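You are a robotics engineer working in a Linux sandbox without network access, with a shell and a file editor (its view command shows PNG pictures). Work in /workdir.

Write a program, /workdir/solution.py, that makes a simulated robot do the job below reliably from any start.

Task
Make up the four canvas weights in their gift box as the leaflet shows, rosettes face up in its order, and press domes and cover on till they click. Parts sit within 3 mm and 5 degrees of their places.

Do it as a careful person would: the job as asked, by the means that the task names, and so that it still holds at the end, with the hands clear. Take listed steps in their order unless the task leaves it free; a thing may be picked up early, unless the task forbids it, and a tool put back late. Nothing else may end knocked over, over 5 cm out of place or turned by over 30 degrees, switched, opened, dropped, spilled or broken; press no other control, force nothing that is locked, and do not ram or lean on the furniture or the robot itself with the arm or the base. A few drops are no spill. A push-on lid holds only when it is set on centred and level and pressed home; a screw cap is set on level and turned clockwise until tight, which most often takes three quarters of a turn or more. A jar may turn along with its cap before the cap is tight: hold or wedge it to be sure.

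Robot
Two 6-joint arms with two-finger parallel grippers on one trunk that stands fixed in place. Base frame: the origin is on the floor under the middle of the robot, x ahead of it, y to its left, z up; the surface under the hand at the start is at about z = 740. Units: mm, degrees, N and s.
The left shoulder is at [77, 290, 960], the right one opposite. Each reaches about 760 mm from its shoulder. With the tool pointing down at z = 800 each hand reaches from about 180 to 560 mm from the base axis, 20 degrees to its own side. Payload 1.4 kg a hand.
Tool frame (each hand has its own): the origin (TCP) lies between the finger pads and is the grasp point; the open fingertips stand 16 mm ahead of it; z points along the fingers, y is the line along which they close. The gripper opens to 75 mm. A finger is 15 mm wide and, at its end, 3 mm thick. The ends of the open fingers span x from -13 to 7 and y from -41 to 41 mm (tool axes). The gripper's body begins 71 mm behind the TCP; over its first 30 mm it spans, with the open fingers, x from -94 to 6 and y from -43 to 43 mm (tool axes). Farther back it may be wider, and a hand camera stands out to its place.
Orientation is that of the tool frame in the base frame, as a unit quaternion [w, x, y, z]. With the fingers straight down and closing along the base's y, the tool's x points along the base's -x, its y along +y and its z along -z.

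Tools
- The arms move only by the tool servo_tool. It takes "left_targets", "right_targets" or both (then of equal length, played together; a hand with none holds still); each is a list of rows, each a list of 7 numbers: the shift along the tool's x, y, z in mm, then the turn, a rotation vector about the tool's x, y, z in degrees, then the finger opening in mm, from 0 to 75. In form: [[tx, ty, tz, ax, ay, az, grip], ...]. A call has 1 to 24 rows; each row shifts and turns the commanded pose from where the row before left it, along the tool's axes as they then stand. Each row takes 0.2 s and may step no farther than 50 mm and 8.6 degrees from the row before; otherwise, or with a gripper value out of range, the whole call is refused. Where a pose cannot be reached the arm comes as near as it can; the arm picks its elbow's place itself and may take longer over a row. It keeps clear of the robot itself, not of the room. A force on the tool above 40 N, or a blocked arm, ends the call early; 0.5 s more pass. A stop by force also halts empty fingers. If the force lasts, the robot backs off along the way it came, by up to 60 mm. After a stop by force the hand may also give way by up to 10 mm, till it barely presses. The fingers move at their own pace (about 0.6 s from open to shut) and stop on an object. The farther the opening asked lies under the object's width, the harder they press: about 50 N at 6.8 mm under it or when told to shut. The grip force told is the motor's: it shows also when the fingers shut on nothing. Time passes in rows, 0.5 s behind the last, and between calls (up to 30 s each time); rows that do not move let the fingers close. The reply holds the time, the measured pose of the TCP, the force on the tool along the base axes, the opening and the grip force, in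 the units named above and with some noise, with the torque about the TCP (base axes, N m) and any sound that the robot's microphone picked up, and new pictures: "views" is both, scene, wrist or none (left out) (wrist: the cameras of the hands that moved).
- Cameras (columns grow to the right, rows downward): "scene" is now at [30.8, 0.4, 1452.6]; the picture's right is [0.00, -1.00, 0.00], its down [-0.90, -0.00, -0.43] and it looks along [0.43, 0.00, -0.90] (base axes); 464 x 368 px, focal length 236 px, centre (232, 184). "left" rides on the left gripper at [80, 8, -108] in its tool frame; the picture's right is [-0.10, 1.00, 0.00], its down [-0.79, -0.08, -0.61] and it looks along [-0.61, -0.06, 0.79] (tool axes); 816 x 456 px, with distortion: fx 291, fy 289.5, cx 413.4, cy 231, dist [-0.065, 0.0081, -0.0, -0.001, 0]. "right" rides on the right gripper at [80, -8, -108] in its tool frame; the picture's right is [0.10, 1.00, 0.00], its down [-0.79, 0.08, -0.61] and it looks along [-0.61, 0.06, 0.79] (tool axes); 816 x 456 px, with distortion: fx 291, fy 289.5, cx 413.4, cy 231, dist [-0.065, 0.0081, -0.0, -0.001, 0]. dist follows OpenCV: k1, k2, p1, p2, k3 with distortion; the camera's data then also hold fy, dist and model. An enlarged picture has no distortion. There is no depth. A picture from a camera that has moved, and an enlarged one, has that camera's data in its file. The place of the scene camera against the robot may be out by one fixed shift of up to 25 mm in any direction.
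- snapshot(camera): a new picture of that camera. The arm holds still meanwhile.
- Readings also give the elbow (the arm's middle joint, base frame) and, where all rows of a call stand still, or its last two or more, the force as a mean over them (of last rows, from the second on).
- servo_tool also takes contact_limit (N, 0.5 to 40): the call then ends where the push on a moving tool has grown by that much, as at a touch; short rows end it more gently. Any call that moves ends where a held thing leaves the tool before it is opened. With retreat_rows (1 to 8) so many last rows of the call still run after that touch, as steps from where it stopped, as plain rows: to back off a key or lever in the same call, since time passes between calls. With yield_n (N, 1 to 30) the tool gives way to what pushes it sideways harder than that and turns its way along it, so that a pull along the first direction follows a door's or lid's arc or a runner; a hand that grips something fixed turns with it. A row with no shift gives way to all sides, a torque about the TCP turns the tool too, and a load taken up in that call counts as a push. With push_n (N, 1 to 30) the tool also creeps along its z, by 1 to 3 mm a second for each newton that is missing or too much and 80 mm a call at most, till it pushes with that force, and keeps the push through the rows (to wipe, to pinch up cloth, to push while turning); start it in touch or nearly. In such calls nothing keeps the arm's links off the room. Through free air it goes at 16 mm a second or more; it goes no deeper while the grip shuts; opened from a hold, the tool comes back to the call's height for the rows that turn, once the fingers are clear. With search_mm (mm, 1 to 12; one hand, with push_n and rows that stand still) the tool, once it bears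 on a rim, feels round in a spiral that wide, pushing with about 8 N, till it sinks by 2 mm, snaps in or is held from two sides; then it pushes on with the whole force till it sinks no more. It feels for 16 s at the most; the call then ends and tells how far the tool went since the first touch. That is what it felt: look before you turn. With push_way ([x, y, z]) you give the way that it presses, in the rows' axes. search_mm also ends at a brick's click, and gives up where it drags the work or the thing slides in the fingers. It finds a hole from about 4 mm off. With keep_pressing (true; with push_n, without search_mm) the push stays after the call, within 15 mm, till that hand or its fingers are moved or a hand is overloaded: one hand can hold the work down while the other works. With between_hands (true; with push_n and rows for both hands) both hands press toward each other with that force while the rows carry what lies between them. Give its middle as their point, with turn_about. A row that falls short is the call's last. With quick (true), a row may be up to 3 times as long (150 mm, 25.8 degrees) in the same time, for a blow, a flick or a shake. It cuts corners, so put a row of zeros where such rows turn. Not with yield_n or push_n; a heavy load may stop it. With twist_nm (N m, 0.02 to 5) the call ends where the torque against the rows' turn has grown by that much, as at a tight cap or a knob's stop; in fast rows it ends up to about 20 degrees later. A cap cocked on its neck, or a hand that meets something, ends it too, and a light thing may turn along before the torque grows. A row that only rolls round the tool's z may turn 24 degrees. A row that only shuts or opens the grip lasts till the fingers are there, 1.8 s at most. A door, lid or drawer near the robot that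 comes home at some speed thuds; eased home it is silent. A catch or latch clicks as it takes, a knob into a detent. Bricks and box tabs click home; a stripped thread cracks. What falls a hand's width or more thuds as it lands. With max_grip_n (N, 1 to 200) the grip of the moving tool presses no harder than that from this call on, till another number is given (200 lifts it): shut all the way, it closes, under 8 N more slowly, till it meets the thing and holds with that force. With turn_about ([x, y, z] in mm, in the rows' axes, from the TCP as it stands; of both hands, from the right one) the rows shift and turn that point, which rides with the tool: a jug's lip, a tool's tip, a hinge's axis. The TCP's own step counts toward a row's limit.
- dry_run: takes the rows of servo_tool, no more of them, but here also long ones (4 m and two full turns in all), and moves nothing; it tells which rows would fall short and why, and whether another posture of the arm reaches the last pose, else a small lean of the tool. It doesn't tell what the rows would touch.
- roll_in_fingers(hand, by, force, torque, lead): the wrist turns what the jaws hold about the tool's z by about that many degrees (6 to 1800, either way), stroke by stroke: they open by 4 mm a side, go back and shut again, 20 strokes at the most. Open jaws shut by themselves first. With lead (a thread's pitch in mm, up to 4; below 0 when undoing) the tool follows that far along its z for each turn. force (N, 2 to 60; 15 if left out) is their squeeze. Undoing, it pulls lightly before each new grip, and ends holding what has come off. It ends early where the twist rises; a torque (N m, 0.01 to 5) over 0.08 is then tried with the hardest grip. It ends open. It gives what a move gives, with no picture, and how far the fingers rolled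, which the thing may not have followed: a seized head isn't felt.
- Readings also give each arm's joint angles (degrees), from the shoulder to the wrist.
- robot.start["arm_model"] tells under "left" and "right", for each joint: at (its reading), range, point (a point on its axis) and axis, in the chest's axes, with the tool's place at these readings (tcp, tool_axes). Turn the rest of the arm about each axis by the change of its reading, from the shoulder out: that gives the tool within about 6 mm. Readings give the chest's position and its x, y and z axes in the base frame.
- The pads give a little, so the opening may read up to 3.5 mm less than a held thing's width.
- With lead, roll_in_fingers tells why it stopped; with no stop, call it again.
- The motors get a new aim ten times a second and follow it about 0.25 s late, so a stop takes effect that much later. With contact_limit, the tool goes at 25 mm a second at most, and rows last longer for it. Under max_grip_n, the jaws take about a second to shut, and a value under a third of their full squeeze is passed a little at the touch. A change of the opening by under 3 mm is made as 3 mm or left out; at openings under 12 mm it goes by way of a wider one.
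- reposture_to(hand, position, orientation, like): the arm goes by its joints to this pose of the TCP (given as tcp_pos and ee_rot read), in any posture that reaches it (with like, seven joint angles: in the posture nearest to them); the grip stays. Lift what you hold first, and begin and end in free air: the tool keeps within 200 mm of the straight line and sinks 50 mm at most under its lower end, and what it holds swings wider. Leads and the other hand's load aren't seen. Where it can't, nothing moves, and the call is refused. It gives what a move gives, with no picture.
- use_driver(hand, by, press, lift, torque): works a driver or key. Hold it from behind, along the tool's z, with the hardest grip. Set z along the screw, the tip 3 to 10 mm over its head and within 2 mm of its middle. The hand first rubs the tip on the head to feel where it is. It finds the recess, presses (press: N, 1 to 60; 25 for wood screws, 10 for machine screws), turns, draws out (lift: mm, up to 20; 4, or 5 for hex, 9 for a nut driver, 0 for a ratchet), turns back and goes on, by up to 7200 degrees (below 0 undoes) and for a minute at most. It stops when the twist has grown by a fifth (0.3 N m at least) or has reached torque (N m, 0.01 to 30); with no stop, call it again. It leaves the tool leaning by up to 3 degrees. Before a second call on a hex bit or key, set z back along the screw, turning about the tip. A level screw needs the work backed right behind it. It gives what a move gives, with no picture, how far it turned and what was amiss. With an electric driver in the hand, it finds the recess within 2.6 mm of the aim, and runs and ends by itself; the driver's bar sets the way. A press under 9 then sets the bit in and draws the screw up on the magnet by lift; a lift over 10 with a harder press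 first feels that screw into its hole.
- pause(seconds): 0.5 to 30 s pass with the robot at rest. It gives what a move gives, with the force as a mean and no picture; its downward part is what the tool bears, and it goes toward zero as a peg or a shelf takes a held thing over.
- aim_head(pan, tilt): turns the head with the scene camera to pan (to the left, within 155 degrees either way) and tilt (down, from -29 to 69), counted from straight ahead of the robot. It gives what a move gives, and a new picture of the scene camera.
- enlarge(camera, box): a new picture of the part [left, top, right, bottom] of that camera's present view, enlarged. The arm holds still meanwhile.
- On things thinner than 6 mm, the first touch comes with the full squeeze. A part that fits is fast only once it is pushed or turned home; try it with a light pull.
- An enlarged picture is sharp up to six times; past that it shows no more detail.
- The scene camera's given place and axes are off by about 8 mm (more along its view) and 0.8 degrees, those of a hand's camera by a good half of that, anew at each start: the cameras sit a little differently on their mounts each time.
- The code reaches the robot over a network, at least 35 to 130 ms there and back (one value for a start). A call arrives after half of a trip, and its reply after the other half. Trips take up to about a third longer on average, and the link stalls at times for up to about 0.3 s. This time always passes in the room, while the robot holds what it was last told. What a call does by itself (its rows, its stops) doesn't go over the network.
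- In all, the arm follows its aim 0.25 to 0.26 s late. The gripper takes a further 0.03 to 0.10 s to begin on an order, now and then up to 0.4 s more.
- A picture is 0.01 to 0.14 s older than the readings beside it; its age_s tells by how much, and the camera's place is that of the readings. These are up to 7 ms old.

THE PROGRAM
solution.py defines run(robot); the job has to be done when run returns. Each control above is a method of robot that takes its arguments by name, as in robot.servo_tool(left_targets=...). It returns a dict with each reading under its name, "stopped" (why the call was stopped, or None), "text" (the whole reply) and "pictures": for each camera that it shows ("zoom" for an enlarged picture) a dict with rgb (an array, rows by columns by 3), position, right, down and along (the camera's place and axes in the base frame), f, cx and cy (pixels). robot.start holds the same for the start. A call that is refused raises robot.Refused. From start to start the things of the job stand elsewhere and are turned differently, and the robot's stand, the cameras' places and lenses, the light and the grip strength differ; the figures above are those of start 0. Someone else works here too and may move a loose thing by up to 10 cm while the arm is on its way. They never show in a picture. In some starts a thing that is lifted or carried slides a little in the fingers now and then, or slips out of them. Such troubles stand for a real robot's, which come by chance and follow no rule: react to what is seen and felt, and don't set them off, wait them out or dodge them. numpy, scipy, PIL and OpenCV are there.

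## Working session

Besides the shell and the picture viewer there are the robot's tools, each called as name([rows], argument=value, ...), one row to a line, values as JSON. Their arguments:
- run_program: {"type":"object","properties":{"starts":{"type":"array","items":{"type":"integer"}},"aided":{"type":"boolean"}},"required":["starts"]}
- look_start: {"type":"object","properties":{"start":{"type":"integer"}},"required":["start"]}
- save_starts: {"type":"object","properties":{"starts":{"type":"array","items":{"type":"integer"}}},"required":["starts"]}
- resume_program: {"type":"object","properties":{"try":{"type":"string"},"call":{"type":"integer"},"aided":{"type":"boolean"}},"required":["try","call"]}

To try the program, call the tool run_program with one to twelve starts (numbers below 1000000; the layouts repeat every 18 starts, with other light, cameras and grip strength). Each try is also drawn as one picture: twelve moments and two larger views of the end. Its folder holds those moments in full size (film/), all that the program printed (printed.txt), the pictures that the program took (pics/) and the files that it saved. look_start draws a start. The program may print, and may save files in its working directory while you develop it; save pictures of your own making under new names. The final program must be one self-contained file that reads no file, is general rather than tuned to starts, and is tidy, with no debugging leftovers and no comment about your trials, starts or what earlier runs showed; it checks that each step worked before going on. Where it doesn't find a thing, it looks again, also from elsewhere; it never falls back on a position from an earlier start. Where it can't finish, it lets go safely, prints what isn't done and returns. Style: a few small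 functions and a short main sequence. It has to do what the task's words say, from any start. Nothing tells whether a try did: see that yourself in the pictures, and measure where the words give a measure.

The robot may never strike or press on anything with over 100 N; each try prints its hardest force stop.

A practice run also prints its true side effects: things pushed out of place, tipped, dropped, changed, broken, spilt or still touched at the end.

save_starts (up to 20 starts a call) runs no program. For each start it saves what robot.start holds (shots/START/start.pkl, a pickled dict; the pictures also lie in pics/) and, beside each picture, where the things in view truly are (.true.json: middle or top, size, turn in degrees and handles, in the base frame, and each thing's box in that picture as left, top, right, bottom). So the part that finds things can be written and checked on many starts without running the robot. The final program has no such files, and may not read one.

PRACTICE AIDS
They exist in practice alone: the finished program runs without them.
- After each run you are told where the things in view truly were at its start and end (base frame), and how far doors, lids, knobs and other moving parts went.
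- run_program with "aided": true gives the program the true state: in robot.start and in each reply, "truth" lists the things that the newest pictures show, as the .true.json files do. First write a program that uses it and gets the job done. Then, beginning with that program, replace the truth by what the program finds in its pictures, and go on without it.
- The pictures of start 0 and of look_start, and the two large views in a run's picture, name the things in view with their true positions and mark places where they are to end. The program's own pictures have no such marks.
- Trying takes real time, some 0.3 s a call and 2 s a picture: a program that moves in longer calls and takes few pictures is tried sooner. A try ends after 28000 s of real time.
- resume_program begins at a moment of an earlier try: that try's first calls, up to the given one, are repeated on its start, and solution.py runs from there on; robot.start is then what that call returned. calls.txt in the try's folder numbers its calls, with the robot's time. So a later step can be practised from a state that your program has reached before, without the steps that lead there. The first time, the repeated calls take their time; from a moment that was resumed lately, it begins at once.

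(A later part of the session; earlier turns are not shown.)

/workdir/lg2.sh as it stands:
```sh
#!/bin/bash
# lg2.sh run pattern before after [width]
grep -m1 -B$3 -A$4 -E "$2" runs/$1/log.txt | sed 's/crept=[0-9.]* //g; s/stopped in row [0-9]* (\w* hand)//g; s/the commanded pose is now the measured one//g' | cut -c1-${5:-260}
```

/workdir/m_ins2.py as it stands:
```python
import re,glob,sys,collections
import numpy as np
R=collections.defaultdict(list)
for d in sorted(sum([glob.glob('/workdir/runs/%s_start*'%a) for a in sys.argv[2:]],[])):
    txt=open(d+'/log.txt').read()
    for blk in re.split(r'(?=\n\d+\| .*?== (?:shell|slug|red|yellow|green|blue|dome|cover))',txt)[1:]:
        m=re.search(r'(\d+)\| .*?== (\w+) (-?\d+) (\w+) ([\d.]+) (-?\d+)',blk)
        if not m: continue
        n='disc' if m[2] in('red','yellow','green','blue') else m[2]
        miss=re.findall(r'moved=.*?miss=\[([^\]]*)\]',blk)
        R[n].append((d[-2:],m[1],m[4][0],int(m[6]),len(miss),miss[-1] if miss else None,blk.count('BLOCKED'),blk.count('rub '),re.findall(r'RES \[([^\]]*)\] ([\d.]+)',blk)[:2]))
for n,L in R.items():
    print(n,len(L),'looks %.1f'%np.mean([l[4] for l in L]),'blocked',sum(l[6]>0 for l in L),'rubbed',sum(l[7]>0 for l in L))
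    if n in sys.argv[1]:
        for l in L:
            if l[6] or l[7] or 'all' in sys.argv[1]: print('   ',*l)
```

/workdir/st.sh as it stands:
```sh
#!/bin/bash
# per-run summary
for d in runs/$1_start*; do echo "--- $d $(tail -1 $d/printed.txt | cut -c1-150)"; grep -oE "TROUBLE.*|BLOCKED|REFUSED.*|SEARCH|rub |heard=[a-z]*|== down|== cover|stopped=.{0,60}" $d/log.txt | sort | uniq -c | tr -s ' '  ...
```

run_program(starts=[62,66,67,64,65,68,71,72,73,74,75,76])

```text
start 62: the program ran to its end; ended at 1512 s after 1095 calls; force stops 0; side effects: none; picture: runs/048_start62/film.png
truly, at the start (base frame, mm): gift box base middle [455.0, 127.0, 748.0], turned -95.0 degrees; weight shell middle [448.0, 381.0, 750.0], turned 97.0 degrees; steel slug middle [282.0, 180.0, 746.0], turned -29.0 degrees; rosette disc middle [531.0, -141.0, 757.0], turned -90.0 degrees; weight shell middle [351.0, 225.0, 750.0], turned 59.0 degrees; steel slug middle [324.0, 300.0, 746.0], turned 95.0 degrees; rosette disc middle [461.0, -71.0, 757.0], turned -90.0 degrees; weight shell middle [392.0, 307.0, 750.0], turned -80.0 degrees; steel slug middle [608.0, 425.0, 746.0], turned 82.0 degrees; rosette disc middle [531.0, -71.0, 757.0], turned -90.0 degrees; weight shell middle [319.0, 390.0, 750.0], turned 63.0 degrees; steel slug middle [480.0, 299.0, 746.0], turned 103.0 degrees; rosette disc middle [461.0, -141.0, 757.0], turned -90.0 degrees; gold-rimmed dome middle [363.0, -28.0, 749.0], turned -15.0 degrees; gold-rimmed dome middle [456.0, -239.0, 749.0], turned 61.0 degrees; gold-rimmed dome middle [324.0, -213.0, 749.0], turned -44.0 degrees
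truly, at the end (base frame, mm): gift box base middle [455.0, 126.0, 748.0], turned -94.0 degrees; weight shell middle [461.0, 209.0, 760.0], turned -125.0 degrees; rosette disc middle [460.0, 210.0, 769.0], turned -119.0 degrees; weight shell middle [448.0, 42.0, 760.0], turned 83.0 degrees; rosette disc middle [457.0, 154.0, 769.0], turned -98.0 degrees; weight shell middle [453.0, 99.0, 760.0], turned -171.0 degrees; steel slug middle [461.0, 210.0, 760.0], turned 16.0 degrees; rosette disc middle [453.0, 99.0, 769.0], turned -58.0 degrees; weight shell middle [457.0, 154.0, 760.0], turned 83.0 degrees; steel slug middle [456.0, 154.0, 760.0], turned 138.0 degrees; rosette disc middle [448.0, 43.0, 769.0], turned -69.0 degrees; gold-rimmed dome middle [457.0, 154.0, 775.0], turned 73.0 degrees; gold-rimmed dome middle [448.0, 42.0, 775.0], turned 94.0 degrees; gold-rimmed dome middle [453.0, 99.0, 775.0], turned -41.0 degrees; gold-rimmed dome middle [461.0, 209.0, 775.0], turned -99.0 degrees; box cover middle [455.0, 126.0, 769.0], turned -94.0 degrees
The box is made up and closed.

start 66: the program ran to its end; ended at 1606 s after 1306 calls; force stops 0; side effects: none; picture: runs/048_start66/film.png
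truly, at the start (base frame, mm): gift box base middle [395.0, 43.0, 748.0], turned -48.0 degrees; weight shell middle [304.0, 200.0, 750.0], turned 62.0 degrees; steel slug middle [642.0, 284.0, 746.0], turned 35.0 degrees; rosette disc middle [531.0, -231.0, 757.0], turned -90.0 degrees; weight shell middle [311.0, 277.0, 750.0], turned -83.0 degrees; steel slug middle [382.0, 192.0, 746.0], turned 8.0 degrees; rosette disc middle [460.0, -162.0, 757.0], turned -90.0 degrees; weight shell middle [579.0, 222.0, 750.0], turned 97.0 degrees; steel slug middle [582.0, 294.0, 746.0], turned -41.0 degrees; rosette disc middle [530.0, -161.0, 757.0], turned -90.0 degrees; weight shell middle [380.0, 287.0, 750.0], turned -96.0 degrees; steel slug middle [476.0, 234.0, 746.0], turned -147.0 degrees; rosette disc middle [461.0, -232.0, 757.0], turned -90.0 degrees; gold-rimmed dome middle [337.0, -319.0, 749.0], turned -92.0 degrees; gold-rimmed dome middle [366.0, -249.0, 749.0], turned -86.0 degrees; gold-rimmed dome middle [327.0, -173.0, 749.0], turned -131.0 degrees
truly, at the end (base frame, mm): gift box base middle [393.0, 46.0, 748.0], turned -48.0 degrees; weight shell middle [449.0, -16.0, 760.0], turned -25.0 degrees; steel slug middle [375.0, 68.0, 760.0], turned 0.0 degrees; rosette disc middle [338.0, 109.0, 769.0], turned 7.0 degrees; weight shell middle [375.0, 67.0, 760.0], turned -119.0 degrees; steel slug middle [449.0, -16.0, 760.0], turned -17.0 degrees; rosette disc middle [375.0, 67.0, 769.0], turned -124.0 degrees; weight shell middle [412.0, 25.0, 760.0], turned 176.0 degrees; steel slug middle [338.0, 109.0, 760.0], turned 30.0 degrees; rosette disc middle [412.0, 25.0, 769.0], turned -19.0 degrees; weight shell middle [338.0, 109.0, 760.0], turned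 -130.0 degrees; rosette disc middle [449.0, -17.0, 769.0], turned -154.0 degrees; gold-rimmed dome middle [412.0, 25.0, 775.0], turned -121.0 degrees; gold-rimmed dome middle [375.0, 67.0, 775.0], turned -136.0 degrees; gold-rimmed dome middle [338.0, 109.0, 775.0], turned 150.0 degrees; gold-rimmed dome middle [449.0, -16.0, 775.0], turned 156.0 degrees
The box is made up and closed.

start 67: the program ran to its end; ended at 1513 s after 1078 calls; force stops 0; side effects: none; picture: runs/048_start67/film.png
truly, at the start (base frame, mm): gift box base middle [340.0, -67.0, 748.0], turned -88.0 degrees; weight shell middle [211.0, 152.0, 750.0], turned -82.0 degrees; steel slug middle [341.0, 183.0, 746.0], turned 94.0 degrees; rosette disc middle [377.0, -317.0, 757.0], turned -75.0 degrees; weight shell middle [363.0, 106.0, 750.0], turned 97.0 degrees; steel slug middle [531.0, 96.0, 746.0], turned -117.0 degrees; rosette disc middle [292.0, -267.0, 757.0], turned -75.0 degrees; weight shell middle [288.0, 104.0, 750.0], turned -18.0 degrees; steel slug middle [449.0, 217.0, 746.0], turned 141.0 degrees; rosette disc middle [359.0, -249.0, 757.0], turned -75.0 degrees; weight shell middle [248.0, 6.0, 750.0], turned 146.0 degrees; steel slug middle [435.0, 100.0, 746.0], turned 50.0 degrees; rosette disc middle [310.0, -335.0, 757.0], turned -75.0 degrees; gold-rimmed dome middle [246.0, -86.0, 749.0], turned 156.0 degrees; gold-rimmed dome middle [523.0, -277.0, 749.0], turned 71.0 degrees; gold-rimmed dome middle [204.0, -270.0, 749.0], turned -125.0 degrees
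truly, at the end (base frame, mm): gift box base middle [338.0, -65.0, 748.0], turned -89.0 degrees; weight shell middle [336.0, 20.0, 760.0], turned -112.0 degrees; rosette disc middle [336.0, 20.0, 769.0], turned -20.0 degrees; weight shell middle [337.0, -37.0, 760.0], turned 81.0 degrees; rosette disc middle [337.0, -37.0, 769.0], turned 7.0 degrees; weight shell middle [338.0, -93.0, 760.0], turned -12.0 degrees; rosette disc middle [338.0, -93.0, 769.0], turned -31.0 degrees; weight shell middle [340.0, -149.0, 760.0], turned 98.0 degrees; rosette disc middle [339.0, -150.0, 769.0], turned -5.0 degrees; gold-rimmed dome middle [336.0, 20.0, 775.0], turned 172.0 degrees; gold-rimmed dome middle [338.0, -93.0, 775.0], turned 123.0 degrees; gold-rimmed dome middle [337.0, -37.0, 775.0], turned 169.0 degrees; gold-rimmed dome middle [340.0, -149.0, 775.0], turned -160.0 degrees; box cover middle [338.0, -65.0, 769.0], turned 91.0 degrees; peg board middle [334.0, -292.0, 747.0], turned -75.0 degrees; spouted tray middle [496.0, -700.0, 748.0], turned -84.0 degrees
The box is made up and closed.

start 64: the program ran to its end; ended at 1096 s after 842 calls; force stops 0; side effects: none; picture: runs/048_start64/film.png
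truly, at the start (base frame, mm): gift box base middle [387.0, -13.0, 748.0], turned -87.0 degrees; weight shell middle [208.0, 61.0, 750.0], turned -7.0 degrees; steel slug middle [263.0, -26.0, 746.0], turned -130.0 degrees; rosette disc middle [497.0, -252.0, 757.0], turned -67.0 degrees; weight shell middle [588.0, 237.0, 750.0], turned 156.0 degrees; steel slug middle [495.0, 154.0, 746.0], turned 16.0 degrees; rosette disc middle [405.0, -215.0, 757.0], turned -67.0 degrees; weight shell middle [300.0, 221.0, 750.0], turned -68.0 degrees; steel slug middle [374.0, 167.0, 746.0], turned -106.0 degrees; rosette disc middle [470.0, -188.0, 757.0], turned -67.0 degrees; weight shell middle [289.0, 41.0, 750.0], turned 161.0 degrees; steel slug middle [434.0, 167.0, 746.0], turned -174.0 degrees; rosette disc middle [433.0, -280.0, 757.0], turned -67.0 degrees; gold-rimmed dome middle [301.0, -227.0, 749.0], turned -1.0 degrees; gold-rimmed dome middle [208.0, -298.0, 749.0], turned 87.0 degrees; gold-rimmed dome middle [287.0, -139.0, 749.0], turned 39.0 degrees
truly, at the end (base frame, mm): gift box base middle [387.0, -13.0, 748.0], turned -87.0 degrees; weight shell middle [389.0, -41.0, 760.0], turned 68.0 degrees; steel slug middle [391.0, -98.0, 760.0], turned -136.0 degrees; rosette disc middle [383.0, 72.0, 769.0], turned -73.0 degrees; weight shell middle [383.0, 72.0, 760.0], turned 128.0 degrees; steel slug middle [389.0, -40.0, 760.0], turned -11.0 degrees; rosette disc middle [386.0, 15.0, 769.0], turned 23.0 degrees; weight shell middle [387.0, 15.0, 760.0], turned -137.0 degrees; steel slug middle [387.0, 15.0, 760.0], turned -142.0 degrees; rosette disc middle [389.0, -40.0, 769.0], turned -15.0 degrees; weight shell middle [391.0, -97.0, 760.0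], turned -176.0 degrees; steel slug middle [384.0, 72.0, 760.0], turned 151.0 degrees; rosette disc middle [391.0, -97.0, 769.0], turned -10.0 degrees; gold-rimmed dome middle [387.0, 15.0, 775.0], turned -61.0 degrees; gold-rimmed dome middle [389.0, -41.0, 775.0], turned 36.0 degrees; gold-rimmed dome middle [383.0, 72.0, 775.0], turned -39.0 degrees
The box is made up and closed.

start 65: the program ran to its end; ended at 1145 s after 890 calls; force stops 0; side effects: none; picture: runs/048_start65/film.png
truly, at the start (base frame, mm): gift box base middle [437.0, -51.0, 748.0], turned -93.0 degrees; weight shell middle [252.0, -3.0, 750.0], turned 21.0 degrees; rosette disc middle [510.0, -315.0, 757.0], turned -96.0 degrees; weight shell middle [255.0, 230.0, 750.0], turned -13.0 degrees; steel slug middle [521.0, 140.0, 746.0], turned 77.0 degrees; rosette disc middle [447.0, -238.0, 757.0], turned -96.0 degrees; weight shell middle [415.0, 118.0, 750.0], turned -171.0 degrees; steel slug middle [254.0, 114.0, 746.0], turned 110.0 degrees; rosette disc middle [517.0, -245.0, 757.0], turned -96.0 degrees; weight shell middle [336.0, -11.0, 750.0], turned 112.0 degrees; steel slug middle [398.0, 185.0, 746.0], turned -112.0 degrees; rosette disc middle [440.0, -308.0, 757.0], turned -96.0 degrees; gold-rimmed dome middle [324.0, -100.0, 749.0], turned 84.0 degrees; gold-rimmed dome middle [322.0, -202.0, 749.0], turned -174.0 degrees; gold-rimmed dome middle [546.0, -423.0, 749.0], turned -163.0 degrees; gold-rimmed dome middle [390.0, -426.0, 749.0], turned -124.0 degrees
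truly, at the end (base frame, mm): gift box base middle [433.0, -46.0, 748.0], turned -93.0 degrees; weight shell middle [431.0, -74.0, 760.0], turned -7.0 degrees; rosette disc middle [438.0, 38.0, 769.0], turned -163.0 degrees; weight shell middle [438.0, 38.0, 760.0], turned 78.0 degrees; steel slug middle [432.0, -74.0, 760.0], turned 48.0 degrees; rosette disc middle [434.0, -18.0, 769.0], turned -22.0 degrees; weight shell middle [435.0, -18.0, 760.0], turned -78.0 degrees; steel slug middle [428.0, -130.0, 760.0], turned 84.0 degrees; rosette disc middle [431.0, -75.0, 769.0], turned -56.0 degrees; weight shell middle [428.0, -130.0, 760.0], turned 86.0 degrees; steel slug middle [435.0, -18.0, 760.0], turned -32.0 degrees; rosette disc middle [428.0, -130.0, 769.0], turned -39.0 degrees; gold-rimmed dome middle [438.0, 38.0, 775.0], turned 121.0 degrees; gold-rimmed dome middle [435.0, -18.0, 775.0], turned -114.0 degrees; gold-rimmed dome middle [431.0, -74.0, 775.0], turned 169.0 degrees; gold-rimmed dome middle [428.0, -130.0, 775.0], turned -46.0 degrees
The box is made up and closed.

start 68: the program ran to its end; ended at 1504 s after 1142 calls; force stops 0; side effects: none; picture: runs/048_start68/film.png
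truly, at the start (base frame, mm): gift box base middle [463.0, 42.0, 748.0], turned -86.0 degrees; weight shell middle [315.0, 225.0, 750.0], turned -114.0 degrees; steel slug middle [324.0, 69.0, 746.0], turned -19.0 degrees; rosette disc middle [569.0, -201.0, 757.0], turned -81.0 degrees; weight shell middle [694.0, 218.0, 750.0], turned 17.0 degrees; steel slug middle [404.0, 208.0, 746.0], turned -44.0 degrees; rosette disc middle [489.0, -143.0, 757.0], turned -81.0 degrees; weight shell middle [388.0, 79.0, 750.0], turned -90.0 degrees; steel slug middle [475.0, 257.0, 746.0], turned 89.0 degrees; rosette disc middle [558.0, -132.0, 757.0], turned -81.0 degrees; weight shell middle [338.0, -21.0, 750.0], turned 26.0 degrees; steel slug middle [395.0, 277.0, 746.0], turned -117.0 degrees; rosette disc middle [500.0, -212.0, 757.0], turned -81.0 degrees; gold-rimmed dome middle [441.0, -302.0, 749.0], turned 58.0 degrees; gold-rimmed dome middle [573.0, -337.0, 749.0], turned 135.0 degrees; gold-rimmed dome middle [343.0, -112.0, 749.0], turned 149.0 degrees
truly, at the end (base frame, mm): gift box base middle [461.0, 43.0, 748.0], turned -87.0 degrees; weight shell middle [456.0, 128.0, 760.0], turned -169.0 degrees; steel slug middle [466.0, -40.0, 760.0], turned -101.0 degrees; rosette disc middle [456.0, 127.0, 769.0], turned -43.0 degrees; weight shell middle [459.0, 72.0, 760.0], turned -6.0 degrees; steel slug middle [463.0, 15.0, 760.0], turned 30.0 degrees; rosette disc middle [459.0, 72.0, 769.0], turned -43.0 degrees; weight shell middle [462.0, 15.0, 760.0], turned -12.0 degrees; steel slug middle [459.0, 72.0, 760.0], turned 48.0 degrees; rosette disc middle [463.0, 16.0, 769.0], turned -42.0 degrees; weight shell middle [466.0, -40.0, 760.0], turned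 -83.0 degrees; steel slug middle [456.0, 128.0, 760.0], turned -155.0 degrees; rosette disc middle [466.0, -40.0, 769.0], turned -146.0 degrees; gold-rimmed dome middle [462.0, 15.0, 775.0], turned -12.0 degrees; gold-rimmed dome middle [466.0, -40.0, 775.0], turned -154.0 degrees; gold-rimmed dome middle [456.0, 128.0, 775.0], turned 58.0 degrees
The box is made up and closed.

start 71: the program ran to its end; ended at 4139 s after 3265 calls; force stops 0; side effects: none; picture: runs/048_start71/film.png
truly, at the start (base frame, mm): gift box base middle [413.0, 135.0, 748.0], turned 56.0 degrees; weight shell middle [380.0, 316.0, 750.0], turned 105.0 degrees; steel slug middle [500.0, 299.0, 746.0], turned -175.0 degrees; rosette disc middle [546.0, -123.0, 757.0], turned -86.0 degrees; weight shell middle [304.0, 354.0, 750.0], turned 175.0 degrees; steel slug middle [610.0, 418.0, 746.0], turned 12.0 degrees; rosette disc middle [471.0, -58.0, 757.0], turned -86.0 degrees; weight shell middle [610.0, 348.0, 750.0], turned 27.0 degrees; steel slug middle [574.0, 274.0, 746.0], turned -72.0 degrees; rosette disc middle [541.0, -53.0, 757.0], turned -86.0 degrees; weight shell middle [376.0, 404.0, 750.0], turned -102.0 degrees; steel slug middle [540.0, 368.0, 746.0], turned -124.0 degrees; rosette disc middle [476.0, -128.0, 757.0], turned -86.0 degrees; gold-rimmed dome middle [350.0, -265.0, 749.0], turned -126.0 degrees; gold-rimmed dome middle [642.0, -68.0, 749.0], turned 180.0 degrees; gold-rimmed dome middle [364.0, -72.0, 749.0], turned 84.0 degrees
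truly, at the end (base frame, mm): gift box base middle [472.0, 137.0, 748.0], turned 58.0 degrees; weight shell middle [428.0, 66.0, 760.0], turned 56.0 degrees; rosette disc middle [428.0, 66.0, 769.0], turned -69.0 degrees; weight shell middle [488.0, 161.0, 760.0], turned 173.0 degrees; steel slug middle [517.0, 209.0, 760.0], turned 20.0 degrees; rosette disc middle [457.0, 113.0, 769.0], turned -78.0 degrees; weight shell middle [458.0, 113.0, 760.0], turned -83.0 degrees; rosette disc middle [487.0, 162.0, 769.0], turned -76.0 degrees; weight shell middle [517.0, 209.0, 760.0], turned -100.0 degrees; steel slug middle [488.0, 161.0, 760.0], turned -27.0 degrees; rosette disc middle [517.0, 209.0, 769.0], turned -23.0 degrees; gold-rimmed dome middle [428.0, 66.0, 775.0], turned -36.0 degrees; gold-rimmed dome middle [517.0, 209.0, 775.0], turned -161.0 degrees; gold-rimmed dome middle [488.0, 161.0, 775.0], turned -130.0 degrees; gold-rimmed dome middle [458.0, 113.0, 775.0], turned -117.0 degrees; box cover middle [524.0, 45.0, 768.0], turned -131.0 degrees
Not done: cover (the cover does not go down on the box).

start 72: the program ran to its end; ended at 1366 s after 1038 calls; force stops 0; side effects: none; picture: runs/048_start72/film.png
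truly, at the start (base frame, mm): gift box base middle [373.0, 23.0, 748.0], turned -92.0 degrees; weight shell middle [211.0, 226.0, 750.0], turned 2.0 degrees; steel slug middle [407.0, 199.0, 746.0], turned 107.0 degrees; rosette disc middle [454.0, -213.0, 757.0], turned -72.0 degrees; weight shell middle [229.0, 306.0, 750.0], turned 127.0 degrees; steel slug middle [230.0, 160.0, 746.0], turned -166.0 degrees; rosette disc middle [367.0, -167.0, 757.0], turned -72.0 degrees; weight shell middle [316.0, 301.0, 750.0], turned 116.0 degrees; steel slug middle [393.0, 264.0, 746.0], turned -174.0 degrees; rosette disc middle [433.0, -146.0, 757.0], turned -72.0 degrees; weight shell middle [228.0, 75.0, 750.0], turned 47.0 degrees; steel slug middle [316.0, 227.0, 746.0], turned -72.0 degrees; rosette disc middle [388.0, -234.0, 757.0], turned -72.0 degrees; gold-rimmed dome middle [251.0, -40.0, 749.0], turned 109.0 degrees; gold-rimmed dome middle [274.0, -165.0, 749.0], turned 102.0 degrees; gold-rimmed dome middle [394.0, -345.0, 749.0], turned -34.0 degrees
truly, at the end (base frame, mm): gift box base middle [371.0, 25.0, 748.0], turned -92.0 degrees; weight shell middle [370.0, -3.0, 760.0], turned 87.0 degrees; steel slug middle [370.0, -3.0, 760.0], turned 61.0 degrees; rosette disc middle [373.0, 109.0, 769.0], turned -140.0 degrees; weight shell middle [374.0, 109.0, 760.0], turned -179.0 degrees; steel slug middle [368.0, -58.0, 760.0], turned -72.0 degrees; rosette disc middle [372.0, 53.0, 769.0], turned -152.0 degrees; weight shell middle [372.0, 54.0, 760.0], turned 34.0 degrees; steel slug middle [373.0, 110.0, 760.0], turned 144.0 degrees; rosette disc middle [370.0, -3.0, 769.0], turned -37.0 degrees; weight shell middle [368.0, -58.0, 760.0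], turned 51.0 degrees; steel slug middle [371.0, 53.0, 760.0], turned -105.0 degrees; rosette disc middle [368.0, -58.0, 769.0], turned -30.0 degrees; gold-rimmed dome middle [374.0, 109.0, 775.0], turned 94.0 degrees; gold-rimmed dome middle [372.0, 54.0, 775.0], turned -5.0 degrees; gold-rimmed dome middle [368.0, -58.0, 775.0], turned 26.0 degrees
The box is made up and closed.

start 73: the program ran to its end; ended at 1666 s after 1132 calls; force stops 0; side effects: none; picture: runs/048_start73/film.png
truly, at the start (base frame, mm): gift box base middle [536.0, -84.0, 748.0], turned -88.0 degrees; weight shell middle [557.0, 154.0, 750.0], turned 49.0 degrees; steel slug middle [658.0, 101.0, 746.0], turned -34.0 degrees; rosette disc middle [651.0, -354.0, 757.0], turned -99.0 degrees; weight shell middle [401.0, 164.0, 750.0], turned -78.0 degrees; steel slug middle [671.0, 189.0, 746.0], turned -20.0 degrees; rosette disc middle [594.0, -273.0, 757.0], turned -99.0 degrees; weight shell middle [473.0, 163.0, 750.0], turned -90.0 degrees; steel slug middle [358.0, 84.0, 746.0], turned -113.0 degrees; rosette disc middle [663.0, -285.0, 757.0], turned -99.0 degrees; weight shell middle [393.0, 13.0, 750.0], turned -68.0 degrees; steel slug middle [436.0, 102.0, 746.0], turned -95.0 degrees; rosette disc middle [582.0, -342.0, 757.0], turned -99.0 degrees; gold-rimmed dome middle [353.0, -91.0, 749.0], turned 27.0 degrees; gold-rimmed dome middle [368.0, -351.0, 749.0], turned -161.0 degrees; gold-rimmed dome middle [420.0, -227.0, 749.0], turned -160.0 degrees
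truly, at the end (base frame, mm): gift box base middle [556.0, -72.0, 748.0], turned -95.0 degrees; weight shell middle [553.0, -100.0, 760.0], turned -10.0 degrees; steel slug middle [658.0, 101.0, 746.0], turned -34.0 degrees; rosette disc middle [651.0, -354.0, 757.0], turned -99.0 degrees; weight shell middle [558.0, -44.0, 760.0], turned -81.0 degrees; steel slug middle [563.0, 12.0, 765.0], turned -64.0 degrees; rosette disc middle [594.0, -273.0, 757.0], turned -99.0 degrees; weight shell middle [563.0, 12.0, 760.0], turned -107.0 degrees; steel slug middle [358.0, 84.0, 746.0], turned -113.0 degrees; rosette disc middle [663.0, -285.0, 757.0], turned -99.0 degrees; weight shell middle [549.0, -156.0, 760.0], turned -162.0 degrees; steel slug middle [436.0, 102.0, 746.0], turned -95.0 degrees; rosette disc middle [582.0, -342.0, 757.0], turned -99.0 degrees; gold-rimmed dome middle [353.0, -91.0, 749.0], turned 27.0 degrees; gold-rimmed dome middle [368.0, -351.0, 749.0], turned -161.0 degrees; gold-rimmed dome middle [420.0, -227.0, 749.0], turned -160.0 degrees
Not done: slugs, discs, domes, cover (a slug is wedged in its shell).

start 74: the program ran to its end; ended at 2237 s after 1530 calls; force stops 2, the hardest at 51 N; side effects: none; picture: runs/048_start74/film.png
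truly, at the start (base frame, mm): gift box base middle [465.0, -37.0, 748.0], turned -87.0 degrees; weight shell middle [325.0, 123.0, 750.0], turned -173.0 degrees; steel slug middle [507.0, 169.0, 746.0], turned 161.0 degrees; rosette disc middle [494.0, -300.0, 757.0], turned -91.0 degrees; weight shell middle [313.0, 241.0, 750.0], turned 23.0 degrees; steel slug middle [617.0, 217.0, 746.0], turned 172.0 degrees; rosette disc middle [425.0, -229.0, 757.0], turned -91.0 degrees; weight shell middle [433.0, 168.0, 750.0], turned -5.0 degrees; steel slug middle [383.0, 264.0, 746.0], turned -152.0 degrees; rosette disc middle [495.0, -230.0, 757.0], turned -91.0 degrees; weight shell middle [349.0, -66.0, 750.0], turned 71.0 degrees; steel slug middle [564.0, 119.0, 746.0], turned -149.0 degrees; rosette disc middle [424.0, -299.0, 757.0], turned -91.0 degrees; gold-rimmed dome middle [345.0, 8.0, 749.0], turned -78.0 degrees; gold-rimmed dome middle [321.0, -283.0, 749.0], turned 133.0 degrees; gold-rimmed dome middle [431.0, -408.0, 749.0], turned -91.0 degrees
truly, at the end (base frame, mm): gift box base middle [468.0, -42.0, 748.0], turned -88.0 degrees; weight shell middle [469.0, -70.0, 760.0], turned 178.0 degrees; steel slug middle [469.0, -70.0, 760.0], turned 118.0 degrees; rosette disc middle [464.0, 42.0, 769.0], turned 6.0 degrees; weight shell middle [464.0, 41.0, 760.0], turned 98.0 degrees; steel slug middle [467.0, -14.0, 760.0], turned 144.0 degrees; rosette disc middle [467.0, -14.0, 769.0], turned -174.0 degrees; weight shell middle [467.0, -14.0, 760.0], turned 82.0 degrees; steel slug middle [464.0, 42.0, 760.0], turned 114.0 degrees; rosette disc middle [469.0, -71.0, 769.0], turned -103.0 degrees; weight shell middle [471.0, -127.0, 760.0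], turned 69.0 degrees; steel slug middle [471.0, -126.0, 760.0], turned 168.0 degrees; rosette disc middle [470.0, -127.0, 769.0], turned -25.0 degrees; gold-rimmed dome middle [464.0, 41.0, 775.0], turned 24.0 degrees; gold-rimmed dome middle [469.0, -70.0, 775.0], turned 68.0 degrees; gold-rimmed dome middle [471.0, -127.0, 775.0], turned -9.0 degrees
The box is made up and closed.

start 75: the program ran to its end; ended at 1266 s after 998 calls; force stops 0; side effects: none; picture: runs/048_start75/film.png
truly, at the start (base frame, mm): gift box base middle [455.0, 81.0, 748.0], turned -90.0 degrees; weight shell middle [362.0, 51.0, 750.0], turned 113.0 degrees; steel slug middle [550.0, 225.0, 746.0], turned 174.0 degrees; rosette disc middle [583.0, -202.0, 757.0], turned -82.0 degrees; weight shell middle [306.0, 308.0, 750.0], turned 125.0 degrees; steel slug middle [560.0, 291.0, 746.0], turned 78.0 degrees; rosette disc middle [503.0, -142.0, 757.0], turned -82.0 degrees; weight shell middle [414.0, 282.0, 750.0], turned -84.0 degrees; steel slug middle [498.0, 254.0, 746.0], turned 66.0 degrees; rosette disc middle [573.0, -132.0, 757.0], turned -82.0 degrees; weight shell middle [391.0, 357.0, 750.0], turned 144.0 degrees; steel slug middle [533.0, 367.0, 746.0], turned -168.0 degrees; rosette disc middle [513.0, -212.0, 757.0], turned -82.0 degrees; gold-rimmed dome middle [417.0, -314.0, 749.0], turned 21.0 degrees; gold-rimmed dome middle [414.0, -104.0, 749.0], turned 56.0 degrees; gold-rimmed dome middle [359.0, 139.0, 749.0], turned -82.0 degrees
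truly, at the end (base frame, mm): gift box base middle [455.0, 81.0, 748.0], turned -90.0 degrees; weight shell middle [454.0, -3.0, 760.0], turned -137.0 degrees; steel slug middle [454.0, -3.0, 760.0], turned 146.0 degrees; rosette disc middle [454.0, 166.0, 769.0], turned -30.0 degrees; weight shell middle [454.0, 110.0, 760.0], turned 32.0 degrees; steel slug middle [454.0, 110.0, 760.0], turned -88.0 degrees; rosette disc middle [454.0, 110.0, 769.0], turned -41.0 degrees; weight shell middle [455.0, 53.0, 760.0], turned -175.0 degrees; steel slug middle [455.0, 53.0, 760.0], turned -18.0 degrees; rosette disc middle [455.0, 53.0, 769.0], turned -44.0 degrees; weight shell middle [455.0, 166.0, 760.0], turned 117.0 degrees; rosette disc middle [454.0, -3.0, 769.0], turned -41.0 degrees; gold-rimmed dome middle [454.0, -3.0, 775.0], turned -25.0 degrees; gold-rimmed dome middle [455.0, 53.0, 775.0], turned 82.0 degrees; gold-rimmed dome middle [455.0, 166.0, 775.0], turned -133.0 degrees; gold-rimmed dome middle [454.0, 110.0, 775.0], turned 163.0 degrees
The box is made up and closed.

start 76: the program ran to its end; ended at 1528 s after 1184 calls; force stops 0; side effects: none; picture: runs/048_start76/film.png
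truly, at the start (base frame, mm): gift box base middle [495.0, 144.0, 748.0], turned -92.0 degrees; weight shell middle [422.0, 441.0, 750.0], turned 168.0 degrees; steel slug middle [378.0, 52.0, 746.0], turned -173.0 degrees; rosette disc middle [594.0, -101.0, 757.0], turned -80.0 degrees; weight shell middle [395.0, 212.0, 750.0], turned 70.0 degrees; steel slug middle [532.0, 398.0, 746.0], turned 175.0 degrees; rosette disc middle [513.0, -43.0, 757.0], turned -80.0 degrees; weight shell middle [372.0, 126.0, 750.0], turned -156.0 degrees; steel slug middle [459.0, 351.0, 746.0], turned 156.0 degrees; rosette disc middle [582.0, -32.0, 757.0], turned -80.0 degrees; weight shell middle [582.0, 302.0, 750.0], turned -39.0 degrees; steel slug middle [610.0, 386.0, 746.0], turned 98.0 degrees; rosette disc middle [525.0, -112.0, 757.0], turned -80.0 degrees; gold-rimmed dome middle [351.0, -67.0, 749.0], turned -53.0 degrees; gold-rimmed dome middle [569.0, -219.0, 749.0], turned -4.0 degrees; gold-rimmed dome middle [412.0, -297.0, 749.0], turned -8.0 degrees
truly, at the end (base frame, mm): gift box base middle [496.0, 145.0, 748.0], turned -92.0 degrees; weight shell middle [499.0, 229.0, 760.0], turned 34.0 degrees; steel slug middle [493.0, 61.0, 760.0], turned 82.0 degrees; rosette disc middle [500.0, 229.0, 769.0], turned -88.0 degrees; weight shell middle [495.0, 117.0, 760.0], turned -25.0 degrees; steel slug middle [499.0, 229.0, 760.0], turned 7.0 degrees; rosette disc middle [497.0, 172.0, 769.0], turned -89.0 degrees; weight shell middle [493.0, 60.0, 760.0], turned 97.0 degrees; rosette disc middle [495.0, 117.0, 769.0], turned -63.0 degrees; weight shell middle [497.0, 172.0, 760.0], turned 19.0 degrees; steel slug middle [497.0, 172.0, 760.0], turned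 30.0 degrees; rosette disc middle [494.0, 61.0, 769.0], turned -47.0 degrees; gold-rimmed dome middle [499.0, 229.0, 775.0], turned -148.0 degrees; gold-rimmed dome middle [495.0, 117.0, 775.0], turned 61.0 degrees; gold-rimmed dome middle [493.0, 60.0, 775.0], turned 108.0 degrees; gold-rimmed dome middle [497.0, 172.0, 775.0], turned 112.0 degrees
The box is made up and closed.
```

```bash
cd /workdir && ./st.sh 048 | cut -c1-420; python3 m_ins2.py slug 048 | tail -8; python3 m_wedge.py 048 | tail -20
```

```text
--- runs/048_start62 The box is made up and closed.
 1 == cover; 4 BLOCKED; 8 SEARCH; 1 TROUBLE no shell part is in sight; 1 TROUBLE the left arm stopped: stopped in row 16 (left hand): the held thing left the tool; the commanded pose is now the measured one; 1 TROUBLE the left arm stopped: stopped in row 5 (left hand): the held thing left the tool; the commanded pose is now the measured one; 1 TROUBLE the left arm stopped: stopped in row 8 (left hand): the held thing
--- runs/048_start64 The box is made up and closed.
 1 == cover; 5 heard=snap; 1 rub ;
--- runs/048_start65 The box is made up and closed.
 1 == cover; 1 BLOCKED; 5 heard=snap;
--- runs/048_start66 The box is made up and closed.
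 2 == cover; 3 BLOCKED; 1 TROUBLE the box is out of reach; 1 TROUBLE the cover does not go down on the box; 1 TROUBLE the dome part is not where it was; 1 TROUBLE the left arm stopped: stopped in row 3 (left hand): the held thing left the tool; the commanded pose is now the measured one; 1 TROUBLE the right arm stopped: stopped in row 4 (right hand): the held thing left the tool; the commanded pose is now the measure
--- runs/048_start67 The box is made up and closed.
 2 == cover; 4 BLOCKED; 1 SEARCH; 2 TROUBLE the dome part is not where it was; 1 TROUBLE the fingers do not get round the cover; 1 TROUBLE the shell part is not where it was; 5 heard=snap; 2 rub ;
--- runs/048_start68 The box is made up and closed.
 2 == cover; 4 BLOCKED; 1 TROUBLE the box is out of reach; 1 TROUBLE the cover does not go down on the box; 5 heard=snap;
--- runs/048_start71 Not done: cover (the cover does not go down on the box).
 8 == cover; 7 BLOCKED; 7 TROUBLE the cover does not go down on the box; 1 TROUBLE the left arm stopped: stopped in row 13 (left hand): the held thing left the tool; the commanded pose is now the measured one; 4 heard=snap; 1 stopped=stopped in row 13 (left hand): the held thing left the tool;;
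--- runs/048_start72 The box is made up and closed.
 2 == cover; 1 TROUBLE the cover does not go down on the box; 5 heard=snap;
--- runs/048_start73 Not done: slugs, discs, domes, cover (a slug is wedged in its shell).
 1 BLOCKED; 11 TROUBLE a slug is wedged in its shell; 1 TROUBLE the right arm stopped: stopped in row 5 (right hand): the arm was blocked (hand on something outside); the commanded pose is now the measured one; 1 TROUBLE the slug part is not where it was; 13 rub ; 1 stopped=stopped in row 5 (right hand): the arm was blocked (hand on ;
--- runs/048_start74 The box is made up and closed.
 1 == cover; 1 BLOCKED; 9 TROUBLE a slug is wedged in its shell; 1 TROUBLE the right arm stopped: stopped in row 3 (right hand): the force on the tool passed its limit at 43 N (the readings are from after the stop); the comma; 1 TROUBLE the right arm stopped: stopped in row 3 (right hand): the force on the tool passed its limit at 51 N (the readings are from after the stop); the comma; 5 heard=snap; 11 rub ; 2 stoppe
--- runs/048_start75 The box is made up and closed.
 2 == cover; 1 BLOCKED; 1 TROUBLE the cover part is not where it was; 5 heard=snap; 3 rub ;
--- runs/048_start76 The box is made up and closed.
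 2 == cover; 1 == down; 2 BLOCKED; 1 TROUBLE the box is out of reach; 1 TROUBLE the left arm stopped: stopped in row 5 (left hand): the held thing left the tool; the commanded pose is now the measured one; 5 heard=snap; 1 rub ; 1 stopped=stopped in row 5 (left hand): the held thing left the tool; ;
    73 72 r 41 0 None 0 5 [('0.0 0.0 0.0 -0.2 0.1', '0.34'), ('-1.4 1.1 5.1 12.7 12.4', '0.86')]
    74 38 l 0 7 -0.6 -0.3 -0.8 0 11 [('-0.5 -0.0 -0.1 -0.1 -3.0', '0.53'), ('1.8 -0.4 5.4 -4.0 -20.0', '0.93')]
    74 102 l 35 7 0.1 0.8 0.1 1 0 [('0.8 -0.1 -0.2 0.1 0.2', '0.96')]
    75 59 l 0 6 0.0 -0.9 -0.3 0 1 [('0.2 -1.2 -0.0 0.5 0.6', '0.53'), ('-1.0 1.6 5.3 17.3 8.0', '0.85')]
    76 49 l 0 4 -0.4 0.1 -0.1 1 0 [('-0.6 -1.5 0.3 0.1 0.4', '1.00')]
    76 62 l 0 4 -0.2 0.3 0.0 1 1 [('1.3 -0.2 -0.0 0.8 1.5', '0.38'), ('-1.0 -2.5 5.6 -13.6 9.7', '0.62')]
disc 46 looks 3.2 blocked 3 rubbed 1
dome 47 looks 3.1 blocked 5 rubbed 1
62 84 0 miss [-0.5 -0.1 -0.1] anchor [-0.6  0.   0.2] open [-2.1  0.5 27.7] high [0.3 1. ] az 38.5
64 56 0 miss [-0.2 -0.3 -0.8] anchor [0.2 0.3 0.2] open [ 0.1  1.5 28. ] high [-0.1 -1. ] az -98.9
66 53 -12 miss [-0.  -0.   0.3] anchor [0.2 0.5 0.2] open [ 3.8 -3.9 29.5] high [0.2 1. ] az -29.400000000000002
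66 69 0 miss [ 0.2  0.3 -0.2] anchor [ 0.  -0.5  0. ] open [-0.5  0.7 28.7] high [ 1.  -0.3] az -32.8
66 78 10 miss [-0.1 -0.1 -3.6] anchor [0.3 0.2 0.2] open [-2.9  4.1 26. ] high [-1.   0.2] az -33.5
67 56 0 miss [-0.4  0.1  0.1] anchor [-0.4  1.2  0.5] open [ 0.2  2.4 26.5] high [-0.8  0.6] az -52.4
73 40 41 miss [-0.3 -0.2  0.2] anchor [ 0.1 -0.1  0. ] open [-13.5  15.   21.3] high [ 0.1 -1. ] az -41.400000000000006
74 47 0 miss [-0.6 -0.3 -0.8] anchor [ 0.7 -0.3  1. ] open [-0.9  1.3 27. ] high [-0.1 -1. ] az -108.6
75 67 0 miss [ 0.  -0.9 -0.3] anchor [ 0.4 -0.3  0.4] open [-1.   1.1 27.1] high [0.9 0.4] az 67.80000000000001
76 68 0 miss [-0.2  0.3  0. ] anchor [-0.2  0.5  0.4] open [-1.4  1.9 27.9] high [ 0.8 -0.6] az -58.8
0 35 |miss| 0.5074234265755695 |anchor| 0.7799873945422561 |sum| 0.9421511591432197 |sum2| 2.629258614813677
1 10 |miss| 0.40766747735938863 |anchor| 0.5566052947410693 |sum| 0.680410548054758 |sum2| 2.3785407796302502
along high: miss [-0.2  0.3  0.   0.1  0.1  0.4  0.2  0.4 -0.4 -0.3] 
anchor [-0.2 -0.3  0.5  0.1 -0.3  1.1  0.1  0.2  0.2 -0.5] 
open [ -0.2  -1.5  -3.2  -0.7   3.7   1.4 -15.9  -1.2  -0.5  -2.3]
high in hand frame [  33.5    4.3  109.8   15.7 -158.9 -167.5  -44.5   10.8  -44.6   19.7]
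```

```bash
cd /workdir && ./lg2.sh 048_start73 '== slug' 0 42 250
```

```text
35| == slug -84 left 4.24 41 -10
38| loc=[0.3 -2.4 1.3] z=1.26 sup=0.88 looks=1.00 loc=[-0.1 3.1 -0.6] z=0.62 sup=0.85 looks=1.00 loc=[0.2 0.8 0.4] z=1.02 sup=0.85 looks=1.00 miss=[0.1 -1.6 -0.8] w=28.90
38| held=[0.7 0.0 0.4 -0.3] sup=0.98 held=[-0.2 0.1 0.1 -0.2] sup=0.97 box=0.83 moved=[-1.0 -2.6 -1.1] shell=[0.1 0.1] s=0.84 miss=[-1.8 2.8 11.3]
39| held=[-0.5 -0.0 0.0 0.7] sup=0.98 box=0.76 moved=[0.8 0.5 -0.0] shell=[0.1 -0.5] s=0.81 miss=[-0.3 -0.2 0.2]
40| box=0.81 moved=[-1.0 0.3 0.4] RES [-1.0 1.0 -0.0 0.4 -0.0] 0.45 1.00 RES [1.6 0.2 5.1 0.5 -18.1] 0.98 1.00
41| rub [-0.9 4.5 0.0] [-3.2 2.5 -1.3] [0.7 -1.0 5.2]
41| box=0.77 moved=[-0.2 0.1 0.2] RES [-1.0 -0.8 0.1 -0.7 0.7] 0.49 1.00 RES [1.7 1.2 5.5 13.2 -17.1] 0.98 1.00
42| 8 12.20 11 15.40 14 17.40 17 20.00 20 23.80 26 29.30 [-8.0 6.5 -17.3]
42| box=0.73 moved=[2.6 2.1 0.8] RES [-0.1 0.2 0.0 -0.6 -0.0] 0.43 1.00 RES [1.6 1.5 5.5 11.9 -16.4] 0.98 0.98
43| 8 9.80 11 12.70 14 17.00 17 21.20 23 27.10 [-6.8 7.0 -15.0]
43| box=0.75 moved=[0.2 -0.0 0.1] RES [-0.1 0.2 0.0 -0.5 -0.3] 0.42 1.00 RES [1.7 1.3 5.5 10.5 -17.0] 0.80 1.00
44| TROUBLE a slug is wedged in its shell
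44| BOX=[-1.2 -2.0 -1.0] head=0.73 by=[2.0 -1.7 -0.9 0.0 0.0 -0.4] map co632,-96 re653,-351 ye595,-273 gr664,-282 bl584,-341 do352,-96 do420,-229 do370,-353 do459,-444 sl355,79 sl432,99 sl654,103
44| box=0.64 moved=[-1.6 0.1 -0.7] RES [-0.2 -0.1 0.1 -0.1 -0.4] 0.40 0.88 RES [1.7 2.2 5.1 15.6 -13.0] 0.58 1.00
45| rub [-4.7 3.5 0.0] [-1.9 1.1 5.1] [1.1 0.5 10.0]
45| box=0.64 moved=[1.3 -2.2 -0.4] RES [-0.9 0.1 -0.0 -0.3 0.7] 0.45 0.87 RES [1.6 2.2 5.3 16.5 -13.7] 0.73 1.00
46| 8 11.70 11 16.30 14 19.70 17 22.80 20 23.80 29 33.20 [-8.4 -5.9 -18.3]
46| box=0.64 moved=[-0.4 2.9 1.1] RES [-0.2 -0.0 0.1 -0.2 -1.0] 0.42 1.00 RES [-2.0 1.0 5.6 9.9 16.1] 0.72 1.00
47| 8 10.20 11 15.30 14 17.60 17 21.70 20 24.50 26 30.70 [-8.3 -6.3 -17.5]
47| box=0.65 moved=[1.9 -2.2 -0.0] RES [0.1 0.9 -0.1 0.3 0.1] 0.37 1.00 RES [-1.7 1.1 5.4 10.5 15.3] 0.76 0.97
48| TROUBLE a slug is wedged in its shell
48| BOX=[-1.5 0.4 -0.6] head=0.74 by=[-0.5 -2.0 -0.2 0.0 0.0 1.3] map co632,-96 re653,-351 ye595,-273 gr664,-282 bl584,-341 do352,-96 do420,-229 do370,-353 do459,-444 sl355,79 sl432,99 sl654,103
48| box=0.67 moved=[-1.2 1.1 -0.7] RES [-0.0 0.1 0.0 -0.6 -0.2] 0.48 1.00 RES [-1.5 1.1 5.2 8.6 17.3] 0.85 0.87
49| rub [-2.9 -3.9 0.0] [-3.2 -3.3 -1.7] [0.6 0.7 8.5]
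49| box=0.81 moved=[-0.6 1.3 -0.1] RES [0.0 0.0 -0.0 0.3 0.4] 0.52 1.00 RES [-1.5 0.9 5.1 8.6 15.5] 0.92 1.00
50| 8 10.50 11 13.60 14 18.20 17 21.50 20 23.90 23 26.40 [-5.0 -5.1 -13.9]
50| box=0.66 moved=[1.8 -2.6 1.0] RES [-0.2 -0.1 0.1 0.7 -1.3] 0.37 0.98 RES [-1.7 0.8 5.3 5.6 18.1] 0.77 0.89
51| 8 11.80 11 13.50 14 18.70 17 20.60 20 24.50 32 36.80 [-12.0 -7.4 -20.3]
51| box=0.65 moved=[0.2 0.9 0.1] RES [0.0 0.2 0.0 -1.8 -0.1] 0.35 1.00 RES [-1.6 1.0 5.3 6.8 17.9] 0.76 0.86
52| TROUBLE a slug is wedged in its shell
52| BOX=[-0.7 0.4 -1.4] head=0.72 by=[-0.4 -1.5 -0.7 0.0 0.0 1.3] map co632,-96 re653,-351 ye595,-273 gr664,-282 bl584,-341 do352,-96 do420,-229 do370,-353 do459,-444 sl355,79 sl432,99 sl654,103
52| box=0.65 moved=[-0.7 1.1 -1.3] RES [-0.0 0.2 0.1 -2.0 -1.2] 0.38 1.00 RES [-1.6 1.0 5.3 7.2 18.3] 0.71 0.81 RES [3.1 -0.3 7.8 8.2 14.5] 0.88 0.84
53| rub [0.4 6.1 0.0] [-6.0 -1.3 -1.3] [-3.7 -4.2 8.2]
53| box=0.65 moved=[-0.5 1.2 0.3] RES [-0.0 0.2 0.1 -1.5 -0.0] 0.43 0.99 RES [-1.6 1.0 5.3 7.1 18.8] 0.62 0.80 RES [3.2 -0.2 7.8 8.3 14.6] 0.92 0.83
54| 8 8.90 20 24.60 [-9.0 -6.3 -13.9]
54| box=0.61 moved=[1.0 -0.9 -0.0] RES [-0.0 1.0 0.0 -0.1 -0.7] 0.36 0.98 RES [-1.5 1.0 5.2 7.3 18.5] 0.73 0.80
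55| 8 10.90 11 13.70 14 17.90 17 22.60 20 25.90 26 30.70 [-7.5 -5.8 -16.4]
55| box=0.63 moved=[0.8 -0.7 0.5] RES [-0.1 0.9 0.0 0.4 -0.4] 0.38 0.91 RES [-1.6 1.0 5.2 7.5 16.0] 0.54 0.87 RES [3.3 -0.3 7.7 8.1 14.6] 0.90 0.82
56| TROUBLE a slug is wedged in its shell
56| BOX=[-0.7 0.6 -0.5] head=0.73 by=[-0.6 -1.4 -0.1 0.0 0.0 1.3] map co632,-96 re653,-351 ye595,-273 gr664,-282 bl584,-341 do352,-96 do420,-229 do370,-353 do459,-444 sl355,79 sl432,99 sl654,103
56| box=0.62 moved=[-1.3 2.2 -0.7] RES [-0.1 -0.1 0.0 0.7 -0.2] 0.47 0.99 RES [-1.2 1.6 4.7 11.2 13.2] 0.80 0.95
57| rub [-4.2 -2.7 0.0] [-2.4 -2.0 -0.5] [1.4 0.4 7.0]
57| box=0.66 moved=[-0.1 0.3 -0.1] RES [-1.0 -1.0 0.0 -0.6 0.2] 0.43 1.00 RES [-1.3 1.0 4.6 7.5 15.0] 0.92 0.92
```

```bash
cd /workdir && grep -n '"slug": Kind' src_035/*.py src_039/*.py src_043/*.py; cat m_ins2.py; python3 m_ins2.py slug 035 039 | cut -c1-150 | tail -32
```

```text
src_035/f_table.py:11:         "slug": Kind(SLUG, 4, 15, 12, 7, 1.2, 14, 11, 30, 3, 0.25),
src_039/f_table.py:12:         "slug": Kind(SLUG, 4, 15, 12, 8.2, 0.9, 14, 11, 30, -3, 4, 9, 0.25),
src_043/f_table.py:12:         "slug": Kind(SLUG, 4, 15, 12, 3.5, 1.2, 14, 11, 30, 1.8, 4, 9, 0.25),
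import re,glob,sys,collections
import numpy as np
R=collections.defaultdict(list)
for d in sorted(sum([glob.glob('/workdir/runs/%s_start*'%a) for a in sys.argv[2:]],[])):
    txt=open(d+'/log.txt').read()
    for blk in re.split(r'(?=\n\d+\| .*?== (?:shell|slug|red|yellow|green|blue|dome|cover))',txt)[1:]:
        m=re.search(r'(\d+)\| .*?== (\w+) (-?\d+) (\w+) ([\d.]+) (-?\d+)',blk)
        if not m: continue
        n='disc' if m[2] in('red','yellow','green','blue') else m[2]
        miss=re.findall(r'moved=.*?miss=\[([^\]]*)\]',blk)
        R[n].append((d[-2:],m[1],m[4][0],int(m[6]),len(miss),miss[-1] if miss else None,blk.count('BLOCKED'),blk.count('rub '),re.findall(r'RES \[([^\]]*)\] ([\d.]+)',blk)[:2]))
for n,L in R.items():
    print(n,len(L),'looks %.1f'%np.mean([l[4] for l in L]),'blocked',sum(l[6]>0 for l in L),'rubbed',sum(l[7]>0 for l in L))
    if n in sys.argv[1]:
        for l in L:
            if l[6] or l[7] or 'all' in sys.argv[1]: print('   ',*l)
shell 70 looks 2.7 blocked 2 rubbed 0
slug 65 looks 2.3 blocked 3 rubbed 15
    36 61 l 0 3 0.9 -0.4 0.3 0 2 [('-0.6 0.4 0.2 -0.1 2.2', '0.28'), ('-0.9 -1.7 7.1 -17.7 16.9', '0.58')]
    36 69 l 0 0 None 0 2 [('0.2 0.1 2.8 2.2 4.3', '0.31'), ('0.1 -1.5 4.6 -16.6 -2.7', '0.90')]
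    36 74 l 0 0 None 0 2 [('-0.1 -0.0 2.4 0.1 4.5', '0.31'), ('5.2 -0.7 12.3 -13.8 -4.7', '0.63')]
    36 79 l 10 0 None 0 2 [('0.3 0.0 2.5 1.4 3.0', '0.30'), ('0.3 -1.7 5.3 -17.3 -0.1', '0.84')]
    36 84 l -12 0 None 0 2 [('0.3 0.0 3.0 2.0 4.1', '0.38'), ('0.1 -1.7 5.3 -17.6 0.1', '0.87')]
    36 89 l 20 0 None 0 2 [('0.3 0.1 3.0 2.6 4.6', '0.38'), ('0.1 -1.8 5.2 -17.8 0.5', '0.90')]
    36 94 r 20 0 None 0 2 [('0.5 0.1 2.6 2.7 3.2', '0.28'), ('0.1 -1.8 5.3 -18.0 0.3', '0.87')]
    36 99 l 20 0 None 0 2 [('-0.7 0.1 1.3 -0.9 2.3', '0.32'), ('4.4 -0.5 13.0 1.6 16.6', '0.49')]
    36 104 l -24 0 None 0 2 [('0.2 0.1 2.6 1.4 3.9', '0.32'), ('3.8 0.2 12.7 5.7 18.1', '0.53')]
    36 111 l -24 0 None 0 2 [('-1.0 0.1 1.5 -1.5 3.2', '0.32'), ('0.4 -1.7 5.3 -17.2 -0.2', '0.89')]
    36 116 l 28 0 None 0 2 [('-1.1 0.1 1.6 -1.7 2.9', '0.36'), ('0.8 -1.7 5.8 -17.1 -0.8', '0.86')]
    46 60 r 0 6 -0.2 -0.1 0.6 2 0 [('0.9 0.3 0.2 0.3 0.4', '1.00')]
    50 39 l 0 3 0.9 -0.1 0.8 0 1 [('0.1 -0.5 -0.1 2.8 -0.1', '0.50'), ('0.7 1.7 5.4 18.9 -6.5', '1.00')]
    52 37 l 0 3 0.1 -0.5 0.5 1 1 [('-1.0 -0.8 0.0 -0.8 -0.4', '0.50'), ('1.2 1.5 5.4 14.3 -12.7', '1.00')]
    53 55 l 28 2 -0.5 -0.6 -0.7 0 1 [('1.0 -1.3 0.1 0.6 -0.0', '0.35'), ('-1.0 1.5 5.3 11.3 12.3', '0.57')]
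    57 38 l 0 5 0.1 -0.1 0.5 1 0 [('0.4 -0.3 0.1 0.7 0.1', '1.00')]
    57 52 l 0 2 0.1 -0.6 0.2 0 1 [('-1.0 -1.3 -0.1 2.0 -0.0', '0.48'), ('0.1 1.2 4.9 19.0 -4.7', '1.00')]
disc 48 looks 2.4 blocked 4 rubbed 0
dome 35 looks 3.0 blocked 2 rubbed 0
```

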